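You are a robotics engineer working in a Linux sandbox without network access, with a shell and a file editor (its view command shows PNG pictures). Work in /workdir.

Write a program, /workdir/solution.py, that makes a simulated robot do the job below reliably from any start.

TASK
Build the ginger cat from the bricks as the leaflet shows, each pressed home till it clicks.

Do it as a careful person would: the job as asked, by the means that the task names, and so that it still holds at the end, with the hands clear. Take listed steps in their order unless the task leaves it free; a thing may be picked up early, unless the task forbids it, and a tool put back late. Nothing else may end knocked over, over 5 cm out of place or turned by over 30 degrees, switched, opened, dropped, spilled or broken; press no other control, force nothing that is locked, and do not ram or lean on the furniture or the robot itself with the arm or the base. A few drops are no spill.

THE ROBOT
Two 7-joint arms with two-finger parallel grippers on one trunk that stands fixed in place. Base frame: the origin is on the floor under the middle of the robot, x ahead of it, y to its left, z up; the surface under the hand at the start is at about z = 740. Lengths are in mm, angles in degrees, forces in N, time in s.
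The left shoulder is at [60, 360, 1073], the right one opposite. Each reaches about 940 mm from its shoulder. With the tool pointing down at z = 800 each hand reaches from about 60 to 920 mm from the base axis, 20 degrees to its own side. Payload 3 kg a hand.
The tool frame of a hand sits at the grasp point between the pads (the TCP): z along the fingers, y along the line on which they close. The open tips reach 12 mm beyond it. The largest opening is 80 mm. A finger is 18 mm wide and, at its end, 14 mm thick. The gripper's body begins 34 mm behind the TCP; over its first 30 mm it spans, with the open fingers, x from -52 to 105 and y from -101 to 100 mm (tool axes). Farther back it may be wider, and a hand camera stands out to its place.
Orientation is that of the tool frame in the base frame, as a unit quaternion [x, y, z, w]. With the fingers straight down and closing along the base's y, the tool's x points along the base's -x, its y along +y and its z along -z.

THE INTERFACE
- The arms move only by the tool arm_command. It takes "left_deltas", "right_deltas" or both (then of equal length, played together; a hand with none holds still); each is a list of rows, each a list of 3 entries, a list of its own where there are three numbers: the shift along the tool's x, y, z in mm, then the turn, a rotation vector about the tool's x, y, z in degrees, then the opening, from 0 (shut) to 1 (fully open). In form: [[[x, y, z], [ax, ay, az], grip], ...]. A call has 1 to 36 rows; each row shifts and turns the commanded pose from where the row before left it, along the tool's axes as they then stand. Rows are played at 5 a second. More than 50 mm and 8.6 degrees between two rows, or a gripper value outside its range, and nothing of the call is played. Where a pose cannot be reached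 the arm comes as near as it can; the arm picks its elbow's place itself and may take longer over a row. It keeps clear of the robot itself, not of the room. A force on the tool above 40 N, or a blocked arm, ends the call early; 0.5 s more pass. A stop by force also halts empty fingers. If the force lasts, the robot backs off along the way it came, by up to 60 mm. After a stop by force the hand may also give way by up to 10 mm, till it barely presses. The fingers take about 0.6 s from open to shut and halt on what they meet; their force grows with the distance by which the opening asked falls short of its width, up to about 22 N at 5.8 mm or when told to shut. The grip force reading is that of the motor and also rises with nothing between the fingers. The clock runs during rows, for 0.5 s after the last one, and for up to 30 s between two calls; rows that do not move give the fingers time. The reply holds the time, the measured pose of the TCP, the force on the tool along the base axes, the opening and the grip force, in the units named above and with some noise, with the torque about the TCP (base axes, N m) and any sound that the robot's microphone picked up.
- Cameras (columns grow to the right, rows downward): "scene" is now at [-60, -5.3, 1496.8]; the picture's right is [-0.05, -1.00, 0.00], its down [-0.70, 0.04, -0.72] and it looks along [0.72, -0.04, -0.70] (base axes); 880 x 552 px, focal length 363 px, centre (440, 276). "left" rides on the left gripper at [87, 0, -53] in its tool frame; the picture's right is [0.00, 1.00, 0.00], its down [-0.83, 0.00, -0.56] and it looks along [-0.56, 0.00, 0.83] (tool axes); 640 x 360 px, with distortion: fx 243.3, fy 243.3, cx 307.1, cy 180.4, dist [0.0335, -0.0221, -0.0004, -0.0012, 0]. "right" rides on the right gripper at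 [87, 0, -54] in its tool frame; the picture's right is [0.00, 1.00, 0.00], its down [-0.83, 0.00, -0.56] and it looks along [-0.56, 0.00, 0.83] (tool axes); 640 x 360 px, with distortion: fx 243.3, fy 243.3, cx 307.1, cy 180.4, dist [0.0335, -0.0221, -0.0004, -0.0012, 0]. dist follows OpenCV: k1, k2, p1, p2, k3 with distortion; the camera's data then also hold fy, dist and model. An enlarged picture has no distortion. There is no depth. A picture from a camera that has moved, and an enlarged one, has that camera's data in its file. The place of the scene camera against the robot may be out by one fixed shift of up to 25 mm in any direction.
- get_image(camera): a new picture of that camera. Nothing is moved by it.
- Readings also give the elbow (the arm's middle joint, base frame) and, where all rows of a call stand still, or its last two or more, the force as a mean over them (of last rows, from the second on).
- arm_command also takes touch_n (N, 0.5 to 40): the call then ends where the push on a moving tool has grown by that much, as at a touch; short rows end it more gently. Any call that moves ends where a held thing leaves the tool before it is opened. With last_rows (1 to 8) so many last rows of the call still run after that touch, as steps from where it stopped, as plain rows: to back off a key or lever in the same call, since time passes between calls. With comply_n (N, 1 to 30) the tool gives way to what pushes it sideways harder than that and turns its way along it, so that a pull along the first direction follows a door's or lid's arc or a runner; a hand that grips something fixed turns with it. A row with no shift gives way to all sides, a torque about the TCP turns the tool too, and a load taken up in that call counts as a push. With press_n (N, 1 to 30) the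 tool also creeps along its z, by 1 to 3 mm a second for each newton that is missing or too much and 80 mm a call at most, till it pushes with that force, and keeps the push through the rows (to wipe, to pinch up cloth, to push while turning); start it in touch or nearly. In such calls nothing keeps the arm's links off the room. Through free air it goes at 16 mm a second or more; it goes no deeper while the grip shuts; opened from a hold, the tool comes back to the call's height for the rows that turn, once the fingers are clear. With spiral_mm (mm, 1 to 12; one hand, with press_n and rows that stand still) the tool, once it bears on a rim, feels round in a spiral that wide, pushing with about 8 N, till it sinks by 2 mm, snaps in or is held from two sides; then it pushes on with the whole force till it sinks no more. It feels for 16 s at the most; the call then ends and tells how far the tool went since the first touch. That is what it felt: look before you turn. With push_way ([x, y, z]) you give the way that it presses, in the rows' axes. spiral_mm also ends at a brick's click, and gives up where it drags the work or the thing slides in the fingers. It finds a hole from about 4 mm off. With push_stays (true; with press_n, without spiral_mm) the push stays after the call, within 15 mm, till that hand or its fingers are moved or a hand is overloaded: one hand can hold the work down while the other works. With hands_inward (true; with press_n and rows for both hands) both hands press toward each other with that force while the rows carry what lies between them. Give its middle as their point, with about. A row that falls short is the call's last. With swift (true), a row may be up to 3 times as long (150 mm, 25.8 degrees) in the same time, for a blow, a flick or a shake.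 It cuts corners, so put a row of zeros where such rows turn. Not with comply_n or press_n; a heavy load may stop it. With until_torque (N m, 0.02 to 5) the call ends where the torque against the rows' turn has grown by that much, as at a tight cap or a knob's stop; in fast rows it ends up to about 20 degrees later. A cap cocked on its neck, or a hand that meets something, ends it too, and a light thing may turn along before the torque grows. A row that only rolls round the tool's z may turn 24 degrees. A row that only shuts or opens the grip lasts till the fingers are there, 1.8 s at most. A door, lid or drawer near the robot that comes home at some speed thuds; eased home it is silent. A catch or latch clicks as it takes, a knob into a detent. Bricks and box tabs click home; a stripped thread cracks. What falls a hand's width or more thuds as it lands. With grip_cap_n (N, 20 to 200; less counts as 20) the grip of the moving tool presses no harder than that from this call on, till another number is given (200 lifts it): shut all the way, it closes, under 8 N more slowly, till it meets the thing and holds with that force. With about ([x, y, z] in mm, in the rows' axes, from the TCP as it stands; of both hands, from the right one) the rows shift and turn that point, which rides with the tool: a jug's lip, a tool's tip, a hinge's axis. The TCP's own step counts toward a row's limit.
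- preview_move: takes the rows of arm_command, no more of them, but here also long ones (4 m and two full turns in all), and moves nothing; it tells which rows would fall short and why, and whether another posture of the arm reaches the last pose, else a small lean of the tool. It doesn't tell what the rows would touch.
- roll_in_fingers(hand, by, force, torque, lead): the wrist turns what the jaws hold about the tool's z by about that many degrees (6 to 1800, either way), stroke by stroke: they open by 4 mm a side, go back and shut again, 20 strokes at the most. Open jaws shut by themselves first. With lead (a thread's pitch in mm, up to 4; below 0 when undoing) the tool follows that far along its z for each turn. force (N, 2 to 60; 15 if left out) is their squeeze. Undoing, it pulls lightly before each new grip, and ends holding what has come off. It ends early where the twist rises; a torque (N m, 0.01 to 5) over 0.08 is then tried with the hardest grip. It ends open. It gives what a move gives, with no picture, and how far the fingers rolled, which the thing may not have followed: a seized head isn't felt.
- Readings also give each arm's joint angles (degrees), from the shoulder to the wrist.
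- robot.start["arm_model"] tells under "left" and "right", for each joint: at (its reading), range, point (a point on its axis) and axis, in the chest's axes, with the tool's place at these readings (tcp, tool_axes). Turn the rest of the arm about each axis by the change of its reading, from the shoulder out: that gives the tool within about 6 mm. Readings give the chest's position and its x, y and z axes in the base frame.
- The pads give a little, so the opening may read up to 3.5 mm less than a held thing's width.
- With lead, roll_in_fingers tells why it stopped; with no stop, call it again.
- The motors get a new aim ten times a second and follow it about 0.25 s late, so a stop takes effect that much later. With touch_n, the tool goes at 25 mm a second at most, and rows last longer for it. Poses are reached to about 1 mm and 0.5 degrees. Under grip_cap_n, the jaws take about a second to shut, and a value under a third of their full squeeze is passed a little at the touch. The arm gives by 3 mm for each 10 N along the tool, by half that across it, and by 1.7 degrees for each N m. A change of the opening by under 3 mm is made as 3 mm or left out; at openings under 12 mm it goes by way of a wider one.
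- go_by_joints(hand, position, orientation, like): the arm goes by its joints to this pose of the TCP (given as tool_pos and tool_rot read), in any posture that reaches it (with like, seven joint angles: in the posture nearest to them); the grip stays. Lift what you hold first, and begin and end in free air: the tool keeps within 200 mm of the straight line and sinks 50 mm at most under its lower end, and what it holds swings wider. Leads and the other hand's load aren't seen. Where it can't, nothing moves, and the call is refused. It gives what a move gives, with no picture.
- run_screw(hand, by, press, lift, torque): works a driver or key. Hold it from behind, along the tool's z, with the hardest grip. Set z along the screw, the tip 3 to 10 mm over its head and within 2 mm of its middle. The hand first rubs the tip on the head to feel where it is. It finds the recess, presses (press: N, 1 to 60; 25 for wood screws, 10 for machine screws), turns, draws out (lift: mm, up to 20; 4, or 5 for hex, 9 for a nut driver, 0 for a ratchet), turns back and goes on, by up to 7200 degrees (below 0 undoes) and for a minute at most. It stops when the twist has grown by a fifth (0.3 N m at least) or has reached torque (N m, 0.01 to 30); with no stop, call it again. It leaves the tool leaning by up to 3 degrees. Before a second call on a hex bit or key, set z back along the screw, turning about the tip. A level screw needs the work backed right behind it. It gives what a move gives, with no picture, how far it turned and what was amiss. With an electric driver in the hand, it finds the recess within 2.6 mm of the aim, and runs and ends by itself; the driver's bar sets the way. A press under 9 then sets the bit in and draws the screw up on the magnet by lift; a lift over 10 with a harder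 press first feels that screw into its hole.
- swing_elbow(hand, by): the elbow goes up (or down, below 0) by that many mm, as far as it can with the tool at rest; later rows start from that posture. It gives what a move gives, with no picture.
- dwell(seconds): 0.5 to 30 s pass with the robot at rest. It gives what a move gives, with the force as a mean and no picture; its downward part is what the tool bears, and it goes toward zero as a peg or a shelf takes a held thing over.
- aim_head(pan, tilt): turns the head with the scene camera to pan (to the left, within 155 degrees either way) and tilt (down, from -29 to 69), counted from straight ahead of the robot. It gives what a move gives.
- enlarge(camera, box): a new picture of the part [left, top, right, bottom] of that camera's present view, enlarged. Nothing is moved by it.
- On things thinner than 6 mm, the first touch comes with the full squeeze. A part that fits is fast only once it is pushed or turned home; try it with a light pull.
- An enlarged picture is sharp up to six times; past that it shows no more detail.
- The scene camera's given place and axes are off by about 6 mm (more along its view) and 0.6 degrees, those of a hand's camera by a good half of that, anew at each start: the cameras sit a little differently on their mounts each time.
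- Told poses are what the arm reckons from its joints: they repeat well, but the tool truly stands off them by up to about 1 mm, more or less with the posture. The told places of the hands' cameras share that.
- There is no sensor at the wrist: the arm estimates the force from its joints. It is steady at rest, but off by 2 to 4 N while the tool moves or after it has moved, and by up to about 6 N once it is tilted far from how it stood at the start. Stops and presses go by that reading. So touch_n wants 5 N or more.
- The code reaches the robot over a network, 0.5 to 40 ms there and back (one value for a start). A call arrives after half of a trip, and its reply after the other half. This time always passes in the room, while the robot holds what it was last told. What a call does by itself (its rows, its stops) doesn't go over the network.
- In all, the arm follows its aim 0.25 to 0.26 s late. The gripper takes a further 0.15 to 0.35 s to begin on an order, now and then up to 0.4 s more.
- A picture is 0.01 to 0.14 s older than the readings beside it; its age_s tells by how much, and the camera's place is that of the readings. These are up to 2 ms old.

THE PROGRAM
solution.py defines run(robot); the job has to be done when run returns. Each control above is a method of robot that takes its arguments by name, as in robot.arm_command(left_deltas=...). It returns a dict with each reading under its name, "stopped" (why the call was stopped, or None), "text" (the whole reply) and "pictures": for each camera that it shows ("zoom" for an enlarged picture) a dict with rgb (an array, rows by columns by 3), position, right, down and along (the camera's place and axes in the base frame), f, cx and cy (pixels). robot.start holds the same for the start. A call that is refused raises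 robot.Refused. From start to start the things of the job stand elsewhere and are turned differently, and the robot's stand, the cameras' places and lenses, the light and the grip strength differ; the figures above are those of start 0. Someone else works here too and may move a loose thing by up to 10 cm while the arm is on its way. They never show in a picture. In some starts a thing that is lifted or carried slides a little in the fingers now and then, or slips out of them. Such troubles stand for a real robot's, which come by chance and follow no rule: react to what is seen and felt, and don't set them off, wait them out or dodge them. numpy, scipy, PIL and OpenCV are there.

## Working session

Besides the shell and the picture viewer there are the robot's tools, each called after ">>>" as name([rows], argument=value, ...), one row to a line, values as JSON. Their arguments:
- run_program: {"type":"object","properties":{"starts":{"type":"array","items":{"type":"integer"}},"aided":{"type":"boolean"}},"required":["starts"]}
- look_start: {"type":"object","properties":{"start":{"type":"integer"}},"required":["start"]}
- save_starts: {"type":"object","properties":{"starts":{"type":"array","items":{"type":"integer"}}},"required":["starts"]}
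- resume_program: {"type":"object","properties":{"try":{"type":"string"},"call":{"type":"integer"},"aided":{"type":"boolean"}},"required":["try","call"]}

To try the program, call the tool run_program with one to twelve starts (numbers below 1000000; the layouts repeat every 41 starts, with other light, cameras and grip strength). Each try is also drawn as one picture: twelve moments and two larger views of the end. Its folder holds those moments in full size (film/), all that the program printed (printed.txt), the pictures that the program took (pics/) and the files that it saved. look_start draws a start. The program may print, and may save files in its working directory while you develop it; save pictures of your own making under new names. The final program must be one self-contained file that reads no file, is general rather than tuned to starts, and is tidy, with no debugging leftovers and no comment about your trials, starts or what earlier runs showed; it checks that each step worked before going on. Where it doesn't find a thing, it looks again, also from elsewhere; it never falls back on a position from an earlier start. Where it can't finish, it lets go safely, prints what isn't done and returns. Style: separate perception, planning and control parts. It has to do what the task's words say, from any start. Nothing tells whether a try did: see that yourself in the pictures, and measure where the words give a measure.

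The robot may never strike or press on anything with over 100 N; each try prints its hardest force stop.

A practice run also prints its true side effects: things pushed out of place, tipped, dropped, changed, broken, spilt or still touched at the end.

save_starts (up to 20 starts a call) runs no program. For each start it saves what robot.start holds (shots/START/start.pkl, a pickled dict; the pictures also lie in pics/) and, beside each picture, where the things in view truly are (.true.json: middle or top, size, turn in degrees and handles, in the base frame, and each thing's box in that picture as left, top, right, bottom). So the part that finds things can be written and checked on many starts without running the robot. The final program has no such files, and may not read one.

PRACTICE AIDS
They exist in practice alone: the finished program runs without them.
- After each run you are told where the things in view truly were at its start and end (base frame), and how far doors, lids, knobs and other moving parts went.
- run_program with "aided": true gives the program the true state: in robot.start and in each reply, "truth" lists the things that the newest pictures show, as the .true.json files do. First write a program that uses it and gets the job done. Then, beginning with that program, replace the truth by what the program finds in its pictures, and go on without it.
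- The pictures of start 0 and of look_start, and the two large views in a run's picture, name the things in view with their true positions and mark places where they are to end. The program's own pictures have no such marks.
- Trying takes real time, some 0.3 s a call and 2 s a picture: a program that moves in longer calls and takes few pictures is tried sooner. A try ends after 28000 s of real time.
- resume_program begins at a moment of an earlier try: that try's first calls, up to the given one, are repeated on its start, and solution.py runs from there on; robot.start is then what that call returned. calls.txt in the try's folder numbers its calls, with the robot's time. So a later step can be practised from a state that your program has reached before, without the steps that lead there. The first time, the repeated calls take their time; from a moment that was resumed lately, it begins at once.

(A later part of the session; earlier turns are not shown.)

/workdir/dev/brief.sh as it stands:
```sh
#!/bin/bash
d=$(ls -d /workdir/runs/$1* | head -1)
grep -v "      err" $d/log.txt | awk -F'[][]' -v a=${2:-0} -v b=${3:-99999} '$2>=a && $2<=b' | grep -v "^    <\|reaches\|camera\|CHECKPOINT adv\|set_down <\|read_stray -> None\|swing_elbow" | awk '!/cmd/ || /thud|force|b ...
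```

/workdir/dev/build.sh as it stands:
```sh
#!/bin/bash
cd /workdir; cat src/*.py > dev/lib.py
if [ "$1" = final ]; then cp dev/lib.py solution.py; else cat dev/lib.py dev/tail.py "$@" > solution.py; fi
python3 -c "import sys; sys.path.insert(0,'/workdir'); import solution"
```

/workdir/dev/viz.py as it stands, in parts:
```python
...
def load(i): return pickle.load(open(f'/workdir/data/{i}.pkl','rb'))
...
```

```bash
cd /workdir && ls runs | tail -10; dev/brief.sh 028_start17 18 58 170
```

```text
027_start16
027_start9
028_start17
028_start18
028_start19
028_start41
028_start42
028_start44
028_start45
028_start47
[28] survey 20 leaflet [936 9.05 740 5.49 -0. -0. ] 
[30] look_at_piece -> None
[30] TROUBLE the white 2x2 brick is no longer there [696 -265 740 ]
[30] recover [696 -265 740 ]
[30] seek [696 -265 740 ]
[34] look_at_piece -> <white 2x2 brick [698 -174 740 50 0. 0. ] 0.83>
[34] add <add <white 2x2 brick [698 -174 740 50 0. 0. ] 0.83> <grasp right [698 -174 758 50 0. -0. ] open 44 cost 7.2> end None>
[39] read_hold slid [0.17 -0.05 1.86 0.08 -0.15 0.19] sup 0.75 shown 0.90
[39] seat hold [0.17 0.05 17 -0.19 -0.15 -0.08] base moved [0.78 -0.42 0.02 -0.23 0.1 0.04] rel [-0.36 -69 34 0.25 -0.15 -0.22]
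[41] read_hold slid [-0.27 0.17 -0.38 -0.14 0.03 0.11] sup 0.76 shown 0.91
[41] seat hold [-0.1 -0.12 17 -0.3 -0.12 0.06] base moved [-0.27 0.35 0.4 -0.1 0.2 0.1 ] rel [-0.1 -0.2 11 0.06 -0.27 0.3 ]
[41] seat step0 white 2x2 brick [-0.1 -0.12 17 -0.3 -0.12 0.06]
[46] press -> 3.300000000000068
[49] stands_proud -> False
[52] look_at_piece -> None
[52] TROUBLE the white 2x2 brick is no longer there [698 -208 740 ]
[52] recover [698 -208 740 ]
[52] seek [698 -208 740 ]
[56] look_at_piece -> <white 2x2 brick [660 -327 740 7.48 0. 0. ] 0.79>
[56] add <add <white 2x2 brick [660 -327 740 7.48 0. 0. ] 0.79> <grasp right [660 -327 758 97 0. -0. ] open 44 cost 0.9> end None>
```

```bash
cd /workdir && cat src/f_sight.py
```

```text
# ======================================================================================
# Perception: what is known of the table, and the looks that keep it up to date
# ======================================================================================

class Trouble(Exception):
    """Something is not as expected. place: where to look, if that is known."""

    def __init__(self, message, place=None):
        super().__init__(message)
        self.place = place


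class Table:
    """The base with the pieces built so far, the loose pieces and the leaflet."""

    def __init__(self):
        self.base = None
        self.built = 0
        self.pieces = []
        self.leaflet = None

    def cat(self, count=None):
        parts = cat_parts(self.built if count is None else count)
        return [kind.bounds.moved(self.base @ seat) for kind, seat in parts]

    def stand(self):
        return [] if self.leaflet is None else [LEAFLET_STAND.moved(self.leaflet)]

    def obstacles(self, without=None, count=None):
        return self.cat(count) + self.stand() + [piece.bounds for piece in self.pieces if piece is not without]

    def known(self):
        """Kind and pose of every piece that is surely known: of a kind that is one too many, any may be misread."""
        built, shortfall = [(kind, self.base @ seat) for kind, seat in cat_parts(self.built)], self.shortfall()
        return built + [(piece.kind, piece.pose) for piece in self.pieces if shortfall[piece.kind] >= 0]

    def shortfall(self):
        """For each kind, how many more are needed than are known to lie about."""
        needed = Counter(step.kind for step in STEPS[self.built:])
        needed.subtract(piece.kind for piece in self.pieces)
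        return needed

    def missing(self):
        return list(+self.shortfall())

    def credit(self, piece, shortfall):
        """How far a reading is believed: more if it is well seen, less if its kind is one too many."""
        return piece.support + (shortfall[piece.kind] > 0)

    def note(self, seen):
        """Takes in pieces that were just seen. Of two kinds read at one place, the likelier one stays."""
        for piece in seen:
            rivals = [old for old in self.pieces if piece.overlaps(old)]
            self.pieces = [old for old in self.pieces if old not in rivals]
            shortfall = self.shortfall()
            stronger = [old for old in rivals
                        if old.kind != piece.kind and self.credit(old, shortfall) > self.credit(piece, shortfall)]
            self.pieces += rivals if stronger else [piece]


class Sight:
    """Takes pictures and reads the table's state from them."""

    def __init__(self, robot, arms, table):
        self.robot, self.arms, self.table = robot, arms, table
        self.lenses, self.mounts, self.corrections = {}, {}, {}
        for name, picture in robot.start["pictures"].items():
            self.lenses[name] = picture["rgb"].shape[1::-1], (picture["cx"], picture["cy"]), picture["f"]
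            self.mounts[name] = inverse(self.carrier(name)) @ camera_pose(picture)
            self.corrections[name] = np.eye(4)

    # ---- taking pictures

    def carrier(self, name):
        return self.arms[name].pose if name in self.arms else np.eye(4)

    def pixels(self, name, points):
        """Where a camera's whole picture would show these points now."""
        _, centre, focal_length = self.lenses[name]
        local = apply(inverse(self.carrier(name) @ self.mounts[name] @ self.corrections[name]), points)
        return centre + focal_length * local[:, :2] / np.maximum(local[:, 2:], 20)

    def enlarge(self, name, pixels):
        """A view of the part of a camera's picture that holds these pixels."""
        size = np.array(self.lenses[name][0])
        low, high = pixels.min(axis=0).clip(0, size), pixels.max(axis=0).clip(0, size)
        span = size * max(np.max((high - low) / size), 1 / 5)
        corner = np.clip((low + high - span) / 2, 0, size - span)
        reply = self.robot.enlarge(camera=name, box=[int(round(edge)) for edge in (*corner, *corner + span)])
        view = View(reply["pictures"]["zoom"], self.corrections[name])
        if name in self.arms:
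            view.tool = self.arms[name].pose
            view.blockers = [solid.moved(view.tool) for solid in finger_solids(self.arms[name].gap)]
        return view

    def look(self, name, points):
        return self.enlarge(name, self.pixels(name, points))

    def overview(self, name="scene"):
        return self.look(name, box((520, 1080), (-420, 280), (TABLE_Z, TABLE_Z + 120)))

    # ---- the table as a whole

    def sight_base(self, name, margin, height_doubt):
        """The camera's told pose and the bare base as this camera sees it, for solve_camera."""
        x, y = BASE.half + margin
        view = self.look(name, apply(self.table.base, box((-x, x), (-y, y), [0])))
        fit = find_base(view, 0, height_doubt)
        return fit and (view.told, inverse(view.pose) @ facing_like(fit.pose, self.table.base))

    def follow_base(self, name):
        """Takes note if the base has been moved."""
        table = self.table
        fit = find_base(self.look(name, apply(table.base, square(170, (0, 90)))), table.built)
        if fit:
            seen = facing_like(fit.pose, table.base)
            if gap(seen, table.base) > 3 or abs(wrap(yaw_of(seen) - yaw_of(table.base))) > 1.5:
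                table.base = seen

    def survey(self):
        """Finds the leaflet and the loose pieces with the scene camera; the arms are out of the way."""
        table, overview = self.table, self.overview()
        leaflet = find_leaflet(overview)
        if leaflet:
            table.leaflet = leaflet.pose
        overview = overview.behind(table.cat())
        table.pieces = [piece for piece in table.pieces
                        if not piece.standing or not overview.shows(piece.corners, -np.inf).all()]
        pixels = self.pixels("scene", box((520, 1010), (-600, 450), [TABLE_Z]))
        low, high, size = pixels.min(axis=0), pixels.max(axis=0), np.array([205, 128])
        counts = np.ceil((high - low - size) / (size - (50, 35))).clip(min=0).astype(int) + 1
        for corner in itertools.product(*map(np.linspace, low, high - size, counts)):
            self.read_pieces(self.enlarge("scene", np.array([corner, corner + size])))

    # ---- loose pieces

    def read_pieces(self, view):
        """Notes the pieces in a view that stand on the table."""
        table = self.table
        others = table.cat() + table.stand() + [piece.bounds for piece in table.pieces if not piece.standing]
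        seen = find_pieces(view, [solid.corners for solid in others])
        table.note(seen)
        return [piece for piece in seen if piece in table.pieces]

    def read_stray(self, view, kind, guesses):
        """Notes a piece of this kind in a view, however it lies."""
        table, shortfall = self.table, self.table.shortfall()
        piece = find_stray(view, kind, table.known(), guesses)
        if piece:
            table.pieces = [old for old in table.pieces if shortfall[old.kind] >= 0 or not piece.overlaps(old)]
            table.pieces.append(piece)
        return piece

    def read_again(self, view, piece):
        self.table.pieces.remove(piece)
        for seen in self.read_pieces(view) if piece.standing else ():
            if seen.kind == piece.kind and gap(seen.pose, piece.pose) < 20:
                if seen.support > 0.68:
                    return seen
                self.table.pieces.remove(seen)
        return self.read_stray(view, piece.kind, [piece.pose]) if piece.kind in self.table.missing() else None

    def look_at_piece(self, side, piece):
        """The piece as the hand's camera finds it now, near where it was, or None."""
        view = self.look(side, piece.corners.mean(axis=0) + square(piece.radius + 35))
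        seen = self.read_again(view, piece)
        if seen and seen.standing and seen.kind.form == "tile":
            seen.pose = true_side_up(view, seen)
        return seen

    def look_for_missing(self, side, place):
        """Looks for the missing pieces round a place."""
        table = self.table
        view = self.look(side, place + square(130))
        self.read_pieces(view)
        view.blockers += table.stand()
        colours = Colours(view)
        for kind in table.missing():
            patches = stray_blobs(view, colours, kind, table.known())
            spots = [view.on_level(centre_of(blob), TABLE_Z + BRICK / 2) for blob in patches]
            for spot in sorted(spots, key=lambda spot: np.linalg.norm(spot - place))[:3]:
                close = self.look(side, spot + square(np.linalg.norm(kind.half) + 30))
                if self.read_stray(close, kind, ()):
                    break

    # ---- the piece in hand, and its seat

    @staticmethod
    def read_hold(view, kind, hold):
        """The pose of a held piece in the tool frame; between the pads it can only slide and swing."""
        across = np.abs(hold[1, :3]) > 0.7
        fits = []
        for angle in (0, 9):
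            fitter = EdgeFitter(view, piece_model(kind), view.tool @ hold)
            fitter.search(np.r_[np.where(across, 1.6, 6.4), np.where(across, angle, 0)])
            fitter.refine(np.r_[np.where(across, 1.0, 3.0), np.where(across, 0.5 + angle / 3, 0.5)])
            fits.append(fitter.result())
        fit = fits[int(fits[1].support > fits[0].support + 0.06)]
        return Fit(inverse(view.tool) @ fit.pose, fit.support, fit.shown)

    def read_cat(self, view):
        """Notes where the cat is in a close view of it. A slight lean takes up the camera's error at its top."""
        level = level_pose(*self.table.base[:3, 3], yaw_of(self.table.base))
        fitter = EdgeFitter(view, cat_model(self.table.built), level).search((5, 5, 0, 0, 0, 2))
        fit = fitter.refine((9, 9, 2, 0, 0, 9)).refine((9, 9, 2, 1, 1, 9)).result()
        if fit.support < 0.5:
            self.follow_base("right")
            raise Trouble("the cat is not where it was")
        self.table.base = fit.pose

    def view_of_seat(self, step, pose):
        """A view of a piece at this pose together with the cat round its seat."""
        around = apply(self.table.base @ step.seat @ turn(z=step.yaw), box((-24, 60), (-45, 45), [0]))
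        return self.look("right", np.vstack([apply(pose, step.kind.bounds.corners), around]))

    def look_at_seat(self, step, hold):
        """Finds the held piece and the cat in one picture. Gives the hold."""
        view = self.view_of_seat(step, self.arms["right"].pose @ hold)
        held = self.read_hold(view.behind(self.table.cat()), step.kind, hold)
        if held.support < 0.45:
            raise Trouble("the {} is not in the fingers as it was taken".format(step.kind))
        self.read_cat(view.behind([step.kind.bounds.moved(view.tool @ held.pose)]))
        return held.pose

    def off_seat(self, step, hold):
        """How far the held piece is off its seat, across the cat."""
        held = self.arms["right"].pose @ hold
        self.read_cat(self.view_of_seat(step, held).behind([step.kind.bounds.moved(held)]))
        return (inverse(self.table.base) @ held)[1, 3]

    def stands_proud(self, step):
        """Whether the piece that was added last is seen to stand over its seat."""
        table = self.table
        view = self.view_of_seat(step, table.base @ step.seat)
        self.read_cat(view.behind(table.cat()[-1:]))
        seat = table.base @ step.seat
        fitter = EdgeFitter(view.behind(table.cat()[:-1]), piece_model(step.kind), shift(z=1.6) @ seat)
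        fit = fitter.search((0, 0.8, 3.2, 0, 0, 0)).refine((0.05, 0.5, 9, 0.2, 0.2, 0.1)).result()
        return fit.support > 0.5 and fit.pose[2, 3] - seat[2, 3] > 1.8
```

```bash
cd /workdir && ls runs/028_start17 | head -20; ls shots | head -50; python3 - <<'E'
import json,glob
for f in glob.glob('/workdir/shots/17/**/*scene*.true.json', recursive=True):
    d=json.load(open(f))
    for t in (d if isinstance(d,list) else d.get('things',d)):
        if 'white' in str(t): print(str(t)[:220])
E
```

```text
calls.txt
film
film.png
log.txt
pics
printed.txt
seats.pkl
solution.py
states.pkl
views.pkl
0
1
10
11
12
13
14
15
16
17
18
19
2
3
4
5
6
7
8
9
{'name': 'white two-by-two brick', 'centre': [698.0, -266.0, 752.0], 'size': [32.0, 32.0, 23.0], 'yaw': 67.0, 'tilt': 0, 'foot_top_z': [740.0, 763.0], 'box': [515, 262, 528, 276]}
{'name': 'white two-by-two brick', 'centre': [739.0, -412.0, 752.0], 'size': [32.0, 32.0, 23.0], 'yaw': -86.0, 'tilt': 0, 'foot_top_z': [740.0, 763.0], 'box': [559, 253, 574, 265]}
{'name': 'white two-by-two brick', 'centre': [662.0, -329.0, 752.0], 'size': [32.0, 32.0, 23.0], 'yaw': 97.0, 'tilt': 0, 'foot_top_z': [740.0, 763.0], 'box': [538, 270, 553, 284]}
{'name': 'white two-by-four brick', 'centre': [711.0, 193.0, 752.0], 'size': [64.0, 32.0, 23.0], 'yaw': -106.0, 'tilt': 0, 'foot_top_z': [740.0, 763.0], 'box': [355, 260, 380, 275]}
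```

```bash
cd /workdir && sed -n 26,36p runs/028_start17/calls.txt | cut -c1-200; ls runs/028_start17/pics | head -60 | tr '\n' ' '
```

```text
26 48.9 s enlarge
27 50.5 s enlarge
28 53.3 s enlarge
29 58.2 s arm_command
30 58.2 s enlarge
31 61.5 s arm_command
32 61.5 s enlarge
33 64.4 s arm_command
34 64.4 s enlarge
35 65.8 s arm_command
36 68.3 s arm_command
000_left.json 000_left.png 000_right.json 000_right.png 000_scene.json 000_scene.png 003_zoom.json 003_zoom.png 006_zoom.json 006_zoom.png 009_zoom.json 009_zoom.png 012_zoom.json 012_zoom.png 016_zoom.json 016_zoom.png 018_zoom.json 018_zoom.png 022_zoom.json 022_zoom.png 025_zoom.json 025_zoom.png 027_zoom.json 027_zoom.png 030_zoom.json 030_zoom.png 031_zoom.json 031_zoom.png 032_zoom.json 032_zoom.png 033_zoom.json 033_zoom.png 034_zoom.json 034_zoom.png 037_zoom.json 037_zoom.png 040_zoom.json 040_zoom.png 042_zoom.json 042_zoom.png 049_zoom.json 049_zoom.png 051_zoom.json 051_zoom.png 061_zoom.json 061_zoom.png 065_zoom.json 065_zoom.png 067_zoom.json 067_zoom.png 070_zoom.json 070_zoom.png 076_zoom.json 076_zoom.png 078_zoom.json 078_zoom.png 088_zoom.json 088_zoom.png 090_zoom.json 090_zoom.png 
```

```bash
cd /workdir && dev/build.sh final && cp solution.py /tmp/final_v1.py && md5sum solution.py && wc -l solution.py && tail -15 solution.py && grep -nE "open\(|pickle|truth|\.true|import os|import sys" solution.py; python3 -m pyflakes solution.py 2>/dev/null
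```

```text
762a1e3ec6d3c02a947583fe1e1402e3  solution.py
2221 solution.py
                continue


def run(robot):
    builder = Builder(robot)
    trouble = builder.build()
    builder.finish()
    left = STEPS[builder.table.built:]
    for doubt in builder.doubts:
        print("Not sure:", doubt)
    if left:
        print("Not done: {} pieces, from the {} of step {} on.".format(len(left), left[0].kind, left[0].number))
        print("Last trouble:", trouble or "the moves made no headway")
    else:
        print("The cat is built.")
```

>>> run_program(starts=[20,21,22,23,24,25], aided=false)

```text
start 20: the program ran to its end; ended at 847 s after 453 calls; force stops 0; side effects: none; picture: runs/029_start20/film.png
truly, at the start (base frame, mm): green base plate middle [742.0, -82.0, 745.0], turned -120.0 degrees; white two-by-two brick middle [709.0, -256.0, 752.0], turned 78.0 degrees; white two-by-two brick middle [737.0, -414.0, 752.0], turned -80.0 degrees; orange two-by-two brick middle [662.0, -501.0, 752.0], turned -115.0 degrees; orange two-by-two brick middle [868.0, 77.0, 752.0], turned -111.0 degrees; orange two-by-six brick middle [810.0, -354.0, 752.0], turned 98.0 degrees; orange two-by-three brick middle [697.0, 117.0, 752.0], turned -104.0 degrees; brown two-by-two brick middle [785.0, -231.0, 752.0], turned -73.0 degrees; white two-by-two brick middle [591.0, -254.0, 752.0], turned 106.0 degrees; orange two-by-two building tile middle [598.0, -338.0, 743.0], turned 65.0 degrees; red two-by-two building plate middle [724.0, -311.0, 745.0], turned -82.0 degrees; brown one-by-two brick middle [651.0, -296.0, 752.0], turned -111.0 degrees; white two-by-four brick middle [596.0, 92.0, 752.0], turned -68.0 degrees; orange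 one-by-two brick middle [761.0, 58.0, 752.0], turned -116.0 degrees; orange two-by-two brick middle [761.0, 164.0, 752.0], turned 80.0 degrees; green one-by-two brick middle [606.0, 25.0, 752.0], turned -89.0 degrees
truly, at the end (base frame, mm): green base plate middle [729.0, -82.0, 745.0], turned -118.0 degrees; white two-by-two brick middle [744.0, -54.0, 758.0], turned 62.0 degrees; white two-by-two brick middle [714.0, -110.0, 816.0], turned -118.0 degrees; orange two-by-two brick middle [714.0, -110.0, 777.0], turned -118.0 degrees; orange two-by-two brick middle [744.0, -54.0, 777.0], turned -118.0 degrees; orange two-by-six brick middle [729.0, -82.0, 797.0], turned 62.0 degrees; orange two-by-three brick middle [748.0, -47.0, 816.0], turned -118.0 degrees; brown two-by-two brick middle [729.0, -82.0, 816.0], turned -28.0 degrees; white two-by-two brick middle [714.0, -110.0, 758.0], turned 152.0 degrees; orange two-by-two building tile middle [737.0, -68.0, 827.0], turned 62.0 degrees; red two-by-two building plate middle [714.0, -110.0, 829.0], turned -118.0 degrees; brown one-by-two brick middle [755.0, -32.0, 835.0], turned -28.0 degrees; white two-by-four brick middle [714.0, -110.0, 841.0], turned -118.0 degrees; orange one-by-two brick middle [755.0, -32.0, 854.0], turned -28.0 degrees; orange two-by-two brick middle [714.0, -111.0, 861.0], turned 62.0 degrees; green one-by-two brick middle [726.0, -89.0, 861.0], turned -28.0 degrees
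The cat is built.

start 21: the program ran to its end; ended at 990 s after 516 calls; force stops 0; side effects: none; picture: runs/029_start21/film.png
truly, at the start (base frame, mm): green base plate middle [707.0, -121.0, 745.0], turned -116.0 degrees; white two-by-two brick middle [717.0, -273.0, 752.0], turned 71.0 degrees; white two-by-two brick middle [846.0, -376.0, 752.0], turned -92.0 degrees; orange two-by-two brick middle [630.0, -477.0, 752.0], turned -126.0 degrees; orange two-by-two brick middle [701.0, 120.0, 752.0], turned -122.0 degrees; orange two-by-six brick middle [792.0, -368.0, 752.0], turned 97.0 degrees; orange two-by-three brick middle [831.0, 10.0, 752.0], turned -90.0 degrees; brown two-by-two brick middle [887.0, -239.0, 752.0], turned -98.0 degrees; white two-by-two brick middle [603.0, -301.0, 752.0], turned 99.0 degrees; orange two-by-two building tile middle [716.0, -346.0, 743.0], turned 67.0 degrees; red two-by-two building plate middle [661.0, -339.0, 745.0], turned -86.0 degrees; brown one-by-two brick middle [664.0, -256.0, 752.0], turned -90.0 degrees; white two-by-four brick middle [698.0, 197.0, 752.0], turned -84.0 degrees; orange one-by-two brick middle [776.0, 55.0, 752.0], turned -64.0 degrees; orange two-by-two brick middle [899.0, 86.0, 752.0], turned 102.0 degrees; green one-by-two brick middle [628.0, 63.0, 752.0], turned -109.0 degrees
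truly, at the end (base frame, mm): green base plate middle [694.0, -120.0, 745.0], turned -116.0 degrees; white two-by-two brick middle [708.0, -91.0, 758.0], turned 64.0 degrees; white two-by-two brick middle [680.0, -149.0, 816.0], turned -116.0 degrees; orange two-by-two brick middle [708.0, -91.0, 777.0], turned -116.0 degrees; orange two-by-two brick middle [680.0, -149.0, 777.0], turned -116.0 degrees; orange two-by-six brick middle [694.0, -120.0, 797.0], turned 64.0 degrees; orange two-by-three brick middle [711.0, -84.0, 816.0], turned -116.0 degrees; brown two-by-two brick middle [694.0, -120.0, 816.0], turned -116.0 degrees; white two-by-two brick middle [680.0, -149.0, 758.0], turned 64.0 degrees; orange two-by-two building tile middle [701.0, -106.0, 827.0], turned 64.0 degrees; red two-by-two building plate middle [680.0, -149.0, 829.0], turned -26.0 degrees; brown one-by-two brick middle [718.0, -70.0, 835.0], turned -26.0 degrees; white two-by-four brick middle [680.0, -149.0, 841.0], turned -116.0 degrees; orange one-by-two brick middle [718.0, -70.0, 854.0], turned -26.0 degrees; orange two-by-two brick middle [680.0, -149.0, 861.0], turned -116.0 degrees; green one-by-two brick middle [691.0, -128.0, 861.0], turned -26.0 degrees
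The cat is built.

start 22: the program ran to its end; ended at 888 s after 485 calls; force stops 0; side effects: none; picture: runs/029_start22/film.png
truly, at the start (base frame, mm): green base plate middle [772.0, -145.0, 745.0], turned -91.0 degrees; white two-by-two brick middle [670.0, -163.0, 752.0], turned 105.0 degrees; white two-by-two brick middle [607.0, -330.0, 752.0], turned -101.0 degrees; orange two-by-two brick middle [710.0, -499.0, 752.0], turned -103.0 degrees; orange two-by-two brick middle [802.0, 58.0, 752.0], turned -72.0 degrees; orange two-by-six brick middle [839.0, -336.0, 752.0], turned 85.0 degrees; orange two-by-three brick middle [725.0, 20.0, 752.0], turned -95.0 degrees; brown two-by-two brick middle [745.0, -268.0, 752.0], turned -95.0 degrees; white two-by-two brick middle [661.0, -339.0, 752.0], turned 96.0 degrees; orange two-by-two building tile middle [593.0, -403.0, 743.0], turned 94.0 degrees; red two-by-two building plate middle [718.0, -335.0, 745.0], turned -93.0 degrees; brown one-by-two brick middle [608.0, -272.0, 752.0], turned -79.0 degrees; white two-by-four brick middle [721.0, 187.0, 752.0], turned -89.0 degrees; orange one-by-two brick middle [674.0, -7.0, 752.0], turned -120.0 degrees; orange two-by-two brick middle [839.0, 173.0, 752.0], turned 94.0 degrees; green one-by-two brick middle [608.0, 151.0, 752.0], turned -80.0 degrees
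truly, at the end (base frame, mm): green base plate middle [756.0, -146.0, 745.0], turned -89.0 degrees; white two-by-two brick middle [755.0, -114.0, 758.0], turned -179.0 degrees; white two-by-two brick middle [756.0, -179.0, 816.0], turned -89.0 degrees; orange two-by-two brick middle [755.0, -114.0, 777.0], turned -89.0 degrees; orange two-by-two brick middle [756.0, -178.0, 777.0], turned 1.0 degrees; orange two-by-six brick middle [756.0, -146.0, 797.0], turned 91.0 degrees; orange two-by-three brick middle [755.0, -107.0, 816.0], turned -89.0 degrees; brown two-by-two brick middle [756.0, -146.0, 816.0], turned -89.0 degrees; white two-by-two brick middle [756.0, -178.0, 758.0], turned -179.0 degrees; orange two-by-two building tile middle [756.0, -131.0, 827.0], turned 91.0 degrees; red two-by-two building plate middle [756.0, -179.0, 829.0], turned -89.0 degrees; brown one-by-two brick middle [755.0, -90.0, 835.0], turned 1.0 degrees; white two-by-four brick middle [757.0, -179.0, 841.0], turned -89.0 degrees; orange one-by-two brick middle [755.0, -90.0, 854.0], turned 1.0 degrees; orange two-by-two brick middle [757.0, -179.0, 861.0], turned 91.0 degrees; green one-by-two brick middle [756.0, -155.0, 861.0], turned 1.0 degrees
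The cat is built.

start 23: the program ran to its end; ended at 948 s after 485 calls; force stops 0; side effects: none; picture: runs/029_start23/film.png
truly, at the start (base frame, mm): green base plate middle [772.0, -133.0, 745.0], turned -81.0 degrees; white two-by-two brick middle [632.0, -195.0, 752.0], turned 57.0 degrees; white two-by-two brick middle [777.0, -350.0, 752.0], turned -104.0 degrees; orange two-by-two brick middle [607.0, -350.0, 752.0], turned -118.0 degrees; orange two-by-two brick middle [767.0, 61.0, 752.0], turned -105.0 degrees; orange two-by-six brick middle [870.0, -360.0, 752.0], turned 73.0 degrees; orange two-by-three brick middle [708.0, 20.0, 752.0], turned -101.0 degrees; brown two-by-two brick middle [887.0, -252.0, 752.0], turned -113.0 degrees; white two-by-two brick middle [766.0, -273.0, 752.0], turned 79.0 degrees; orange two-by-two building tile middle [645.0, -416.0, 743.0], turned 66.0 degrees; red two-by-two building plate middle [656.0, -264.0, 745.0], turned -102.0 degrees; brown one-by-two brick middle [606.0, -259.0, 752.0], turned -99.0 degrees; white two-by-four brick middle [853.0, 69.0, 752.0], turned -62.0 degrees; orange one-by-two brick middle [592.0, -1.0, 752.0], turned -97.0 degrees; orange two-by-two brick middle [855.0, 171.0, 752.0], turned 80.0 degrees; green one-by-two brick middle [678.0, 81.0, 752.0], turned -58.0 degrees
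truly, at the end (base frame, mm): green base plate middle [757.0, -132.0, 745.0], turned -78.0 degrees; white two-by-two brick middle [764.0, -163.0, 816.0], turned 101.0 degrees; white two-by-two brick middle [764.0, -163.0, 758.0], turned -78.0 degrees; orange two-by-two brick middle [751.0, -100.0, 777.0], turned -78.0 degrees; orange two-by-two brick middle [764.0, -163.0, 777.0], turned 11.0 degrees; orange two-by-six brick middle [757.0, -132.0, 797.0], turned 101.0 degrees; orange two-by-three brick middle [750.0, -92.0, 816.0], turned -79.0 degrees; brown two-by-two brick middle [757.0, -132.0, 816.0], turned -79.0 degrees; white two-by-two brick middle [751.0, -100.0, 758.0], turned -168.0 degrees; orange two-by-two building tile middle [754.0, -116.0, 827.0], turned 102.0 degrees; red two-by-two building plate middle [764.0, -163.0, 829.0], turned 11.0 degrees; brown one-by-two brick middle [746.0, -77.0, 835.0], turned 11.0 degrees; white two-by-four brick middle [764.0, -163.0, 841.0], turned -79.0 degrees; orange one-by-two brick middle [746.0, -77.0, 854.0], turned 11.0 degrees; orange two-by-two brick middle [764.0, -163.0, 861.0], turned 11.0 degrees; green one-by-two brick middle [759.0, -139.0, 861.0], turned 11.0 degrees
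The cat is built.

start 24: the program ran to its end; ended at 887 s after 480 calls; force stops 0; side effects: none; picture: runs/029_start24/film.png
truly, at the start (base frame, mm): green base plate middle [770.0, -128.0, 745.0], turned -111.0 degrees; white two-by-two brick middle [662.0, -191.0, 752.0], turned 95.0 degrees; white two-by-two brick middle [604.0, -401.0, 752.0], turned -119.0 degrees; orange two-by-two brick middle [656.0, -479.0, 752.0], turned -86.0 degrees; orange two-by-two brick middle [826.0, 17.0, 752.0], turned -119.0 degrees; orange two-by-six brick middle [846.0, -388.0, 752.0], turned 84.0 degrees; orange two-by-three brick middle [720.0, 68.0, 752.0], turned -80.0 degrees; brown two-by-two brick middle [837.0, -294.0, 752.0], turned -55.0 degrees; white two-by-two brick middle [580.0, -242.0, 752.0], turned 81.0 degrees; orange two-by-two building tile middle [604.0, -319.0, 743.0], turned 119.0 degrees; red two-by-two building plate middle [769.0, -271.0, 745.0], turned -88.0 degrees; brown one-by-two brick middle [664.0, -242.0, 752.0], turned -50.0 degrees; white two-by-four brick middle [709.0, 172.0, 752.0], turned -77.0 degrees; orange one-by-two brick middle [600.0, 21.0, 752.0], turned -69.0 degrees; orange two-by-two brick middle [790.0, 85.0, 752.0], turned 100.0 degrees; green one-by-two brick middle [770.0, 198.0, 752.0], turned -58.0 degrees
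truly, at the end (base frame, mm): green base plate middle [756.0, -125.0, 745.0], turned -109.0 degrees; white two-by-two brick middle [767.0, -95.0, 758.0], turned 71.0 degrees; white two-by-two brick middle [746.0, -156.0, 816.0], turned -109.0 degrees; orange two-by-two brick middle [746.0, -156.0, 777.0], turned -109.0 degrees; orange two-by-two brick middle [767.0, -95.0, 777.0], turned -109.0 degrees; orange two-by-six brick middle [756.0, -125.0, 797.0], turned 71.0 degrees; orange two-by-three brick middle [769.0, -88.0, 816.0], turned -109.0 degrees; brown two-by-two brick middle [756.0, -126.0, 816.0], turned -19.0 degrees; white two-by-two brick middle [746.0, -156.0, 758.0], turned 71.0 degrees; orange two-by-two building tile middle [762.0, -110.0, 827.0], turned 161.0 degrees; red two-by-two building plate middle [746.0, -156.0, 829.0], turned -109.0 degrees; brown one-by-two brick middle [775.0, -72.0, 835.0], turned -19.0 degrees; white two-by-four brick middle [746.0, -156.0, 841.0], turned -109.0 degrees; orange one-by-two brick middle [775.0, -72.0, 854.0], turned -19.0 degrees; orange two-by-two brick middle [746.0, -156.0, 861.0], turned 71.0 degrees; green one-by-two brick middle [738.0, -179.0, 860.0], turned -19.0 degrees
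The cat is built.

start 25: the program ran to its end; ended at 915 s after 483 calls; force stops 0; side effects: none; picture: runs/029_start25/film.png
truly, at the start (base frame, mm): green base plate middle [703.0, -126.0, 745.0], turned -87.0 degrees; white two-by-two brick middle [821.0, -192.0, 752.0], turned 84.0 degrees; white two-by-two brick middle [777.0, -365.0, 752.0], turned -60.0 degrees; orange two-by-two brick middle [602.0, -424.0, 752.0], turned -124.0 degrees; orange two-by-two brick middle [800.0, 12.0, 752.0], turned -64.0 degrees; orange two-by-six brick middle [873.0, -341.0, 752.0], turned 54.0 degrees; orange two-by-three brick middle [700.0, 59.0, 752.0], turned -78.0 degrees; brown two-by-two brick middle [882.0, -172.0, 752.0], turned -68.0 degrees; white two-by-two brick middle [766.0, -243.0, 752.0], turned 87.0 degrees; orange two-by-two building tile middle [588.0, -325.0, 743.0], turned 96.0 degrees; red two-by-two building plate middle [599.0, -214.0, 745.0], turned -113.0 degrees; brown one-by-two brick middle [668.0, -279.0, 752.0], turned -75.0 degrees; white two-by-four brick middle [704.0, 177.0, 752.0], turned -91.0 degrees; orange one-by-two brick middle [615.0, -35.0, 752.0], turned -111.0 degrees; orange two-by-two brick middle [854.0, 158.0, 752.0], turned 93.0 degrees; green one-by-two brick middle [611.0, 63.0, 752.0], turned -67.0 degrees
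truly, at the end (base frame, mm): green base plate middle [692.0, -123.0, 745.0], turned -86.0 degrees; white two-by-two brick middle [694.0, -155.0, 758.0], turned 94.0 degrees; white two-by-two brick middle [694.0, -155.0, 816.0], turned 4.0 degrees; orange two-by-two brick middle [689.0, -91.0, 777.0], turned -86.0 degrees; orange two-by-two brick middle [694.0, -155.0, 777.0], turned 4.0 degrees; orange two-by-six brick middle [692.0, -123.0, 797.0], turned 94.0 degrees; orange two-by-three brick middle [689.0, -83.0, 816.0], turned -86.0 degrees; brown two-by-two brick middle [692.0, -123.0, 816.0], turned 4.0 degrees; white two-by-two brick middle [689.0, -91.0, 758.0], turned 94.0 degrees; orange two-by-two building tile middle [691.0, -107.0, 827.0], turned 94.0 degrees; red two-by-two building plate middle [694.0, -155.0, 829.0], turned -86.0 degrees; brown one-by-two brick middle [688.0, -67.0, 835.0], turned 4.0 degrees; white two-by-four brick middle [694.0, -155.0, 841.0], turned -86.0 degrees; orange one-by-two brick middle [688.0, -67.0, 854.0], turned 4.0 degrees; orange two-by-two brick middle [694.0, -155.0, 861.0], turned 94.0 degrees; green one-by-two brick middle [692.0, -131.0, 861.0], turned 4.0 degrees
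The cat is built.
```

```bash
cd /workdir; cat dev/ends.py; python3 dev/ends.py 029; for d in runs/029_start*; do echo $d; cat $d/printed.txt | tail -3; ls $d | tr '\n' ' '; echo; done; sed -n 45,52p runs/029_start20/calls.txt
```

```text
import sys,glob; sys.path.insert(0,'/workdir/dev')
from viz import *
ims=[]
for d in sorted(glob.glob(f'/workdir/runs/{sys.argv[1]}*')):
    f=sorted(glob.glob(d+'/film/*.png'))[-1]; im=np.array(Image.open(f).convert('RGB'))
    r,g,b=[im[...,i].astype(int) for i in range(3)]
    m=(g>1.5*r)&(g>1.2*b)&(g>25); m[:int(.25*m.shape[0])]=0; m[int(.6*m.shape[0]):]=0; m[:,:int(.35*m.shape[1])]=0; m[:,int(.7*m.shape[1]):]=0
    c=centre_of(blobs(widen(m,2),5)[0]).astype(int); s=im.shape[1]/880
    crop=im[max(c[1]-int(55*s),0):c[1]+int(25*s),c[0]-int(50*s):c[0]+int(50*s)]
    crop=cv2.resize(crop,(320,256),interpolation=cv2.INTER_CUBIC); cv2.putText(crop,d.split('start')[-1],(5,20),0,0.6,(255,255,0),2); ims.append(crop)
save(ims,4)
runs/029_start20
The cat is built.
calls.txt film film.png pics printed.txt solution.py 
runs/029_start21
The cat is built.
calls.txt film film.png pics printed.txt solution.py 
runs/029_start22
The cat is built.
calls.txt film film.png pics printed.txt solution.py 
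runs/029_start23
The cat is built.
calls.txt film film.png pics printed.txt solution.py 
runs/029_start24
The cat is built.
calls.txt film film.png pics printed.txt solution.py 
runs/029_start25
The cat is built.
calls.txt film film.png pics printed.txt solution.py 
45 91.6 s arm_command
46 93.1 s arm_command
47 96.0 s arm_command
48 96.0 s enlarge
49 98.9 s arm_command
50 98.9 s enlarge
51 105.2 s arm_command
52 107.2 s arm_command
```

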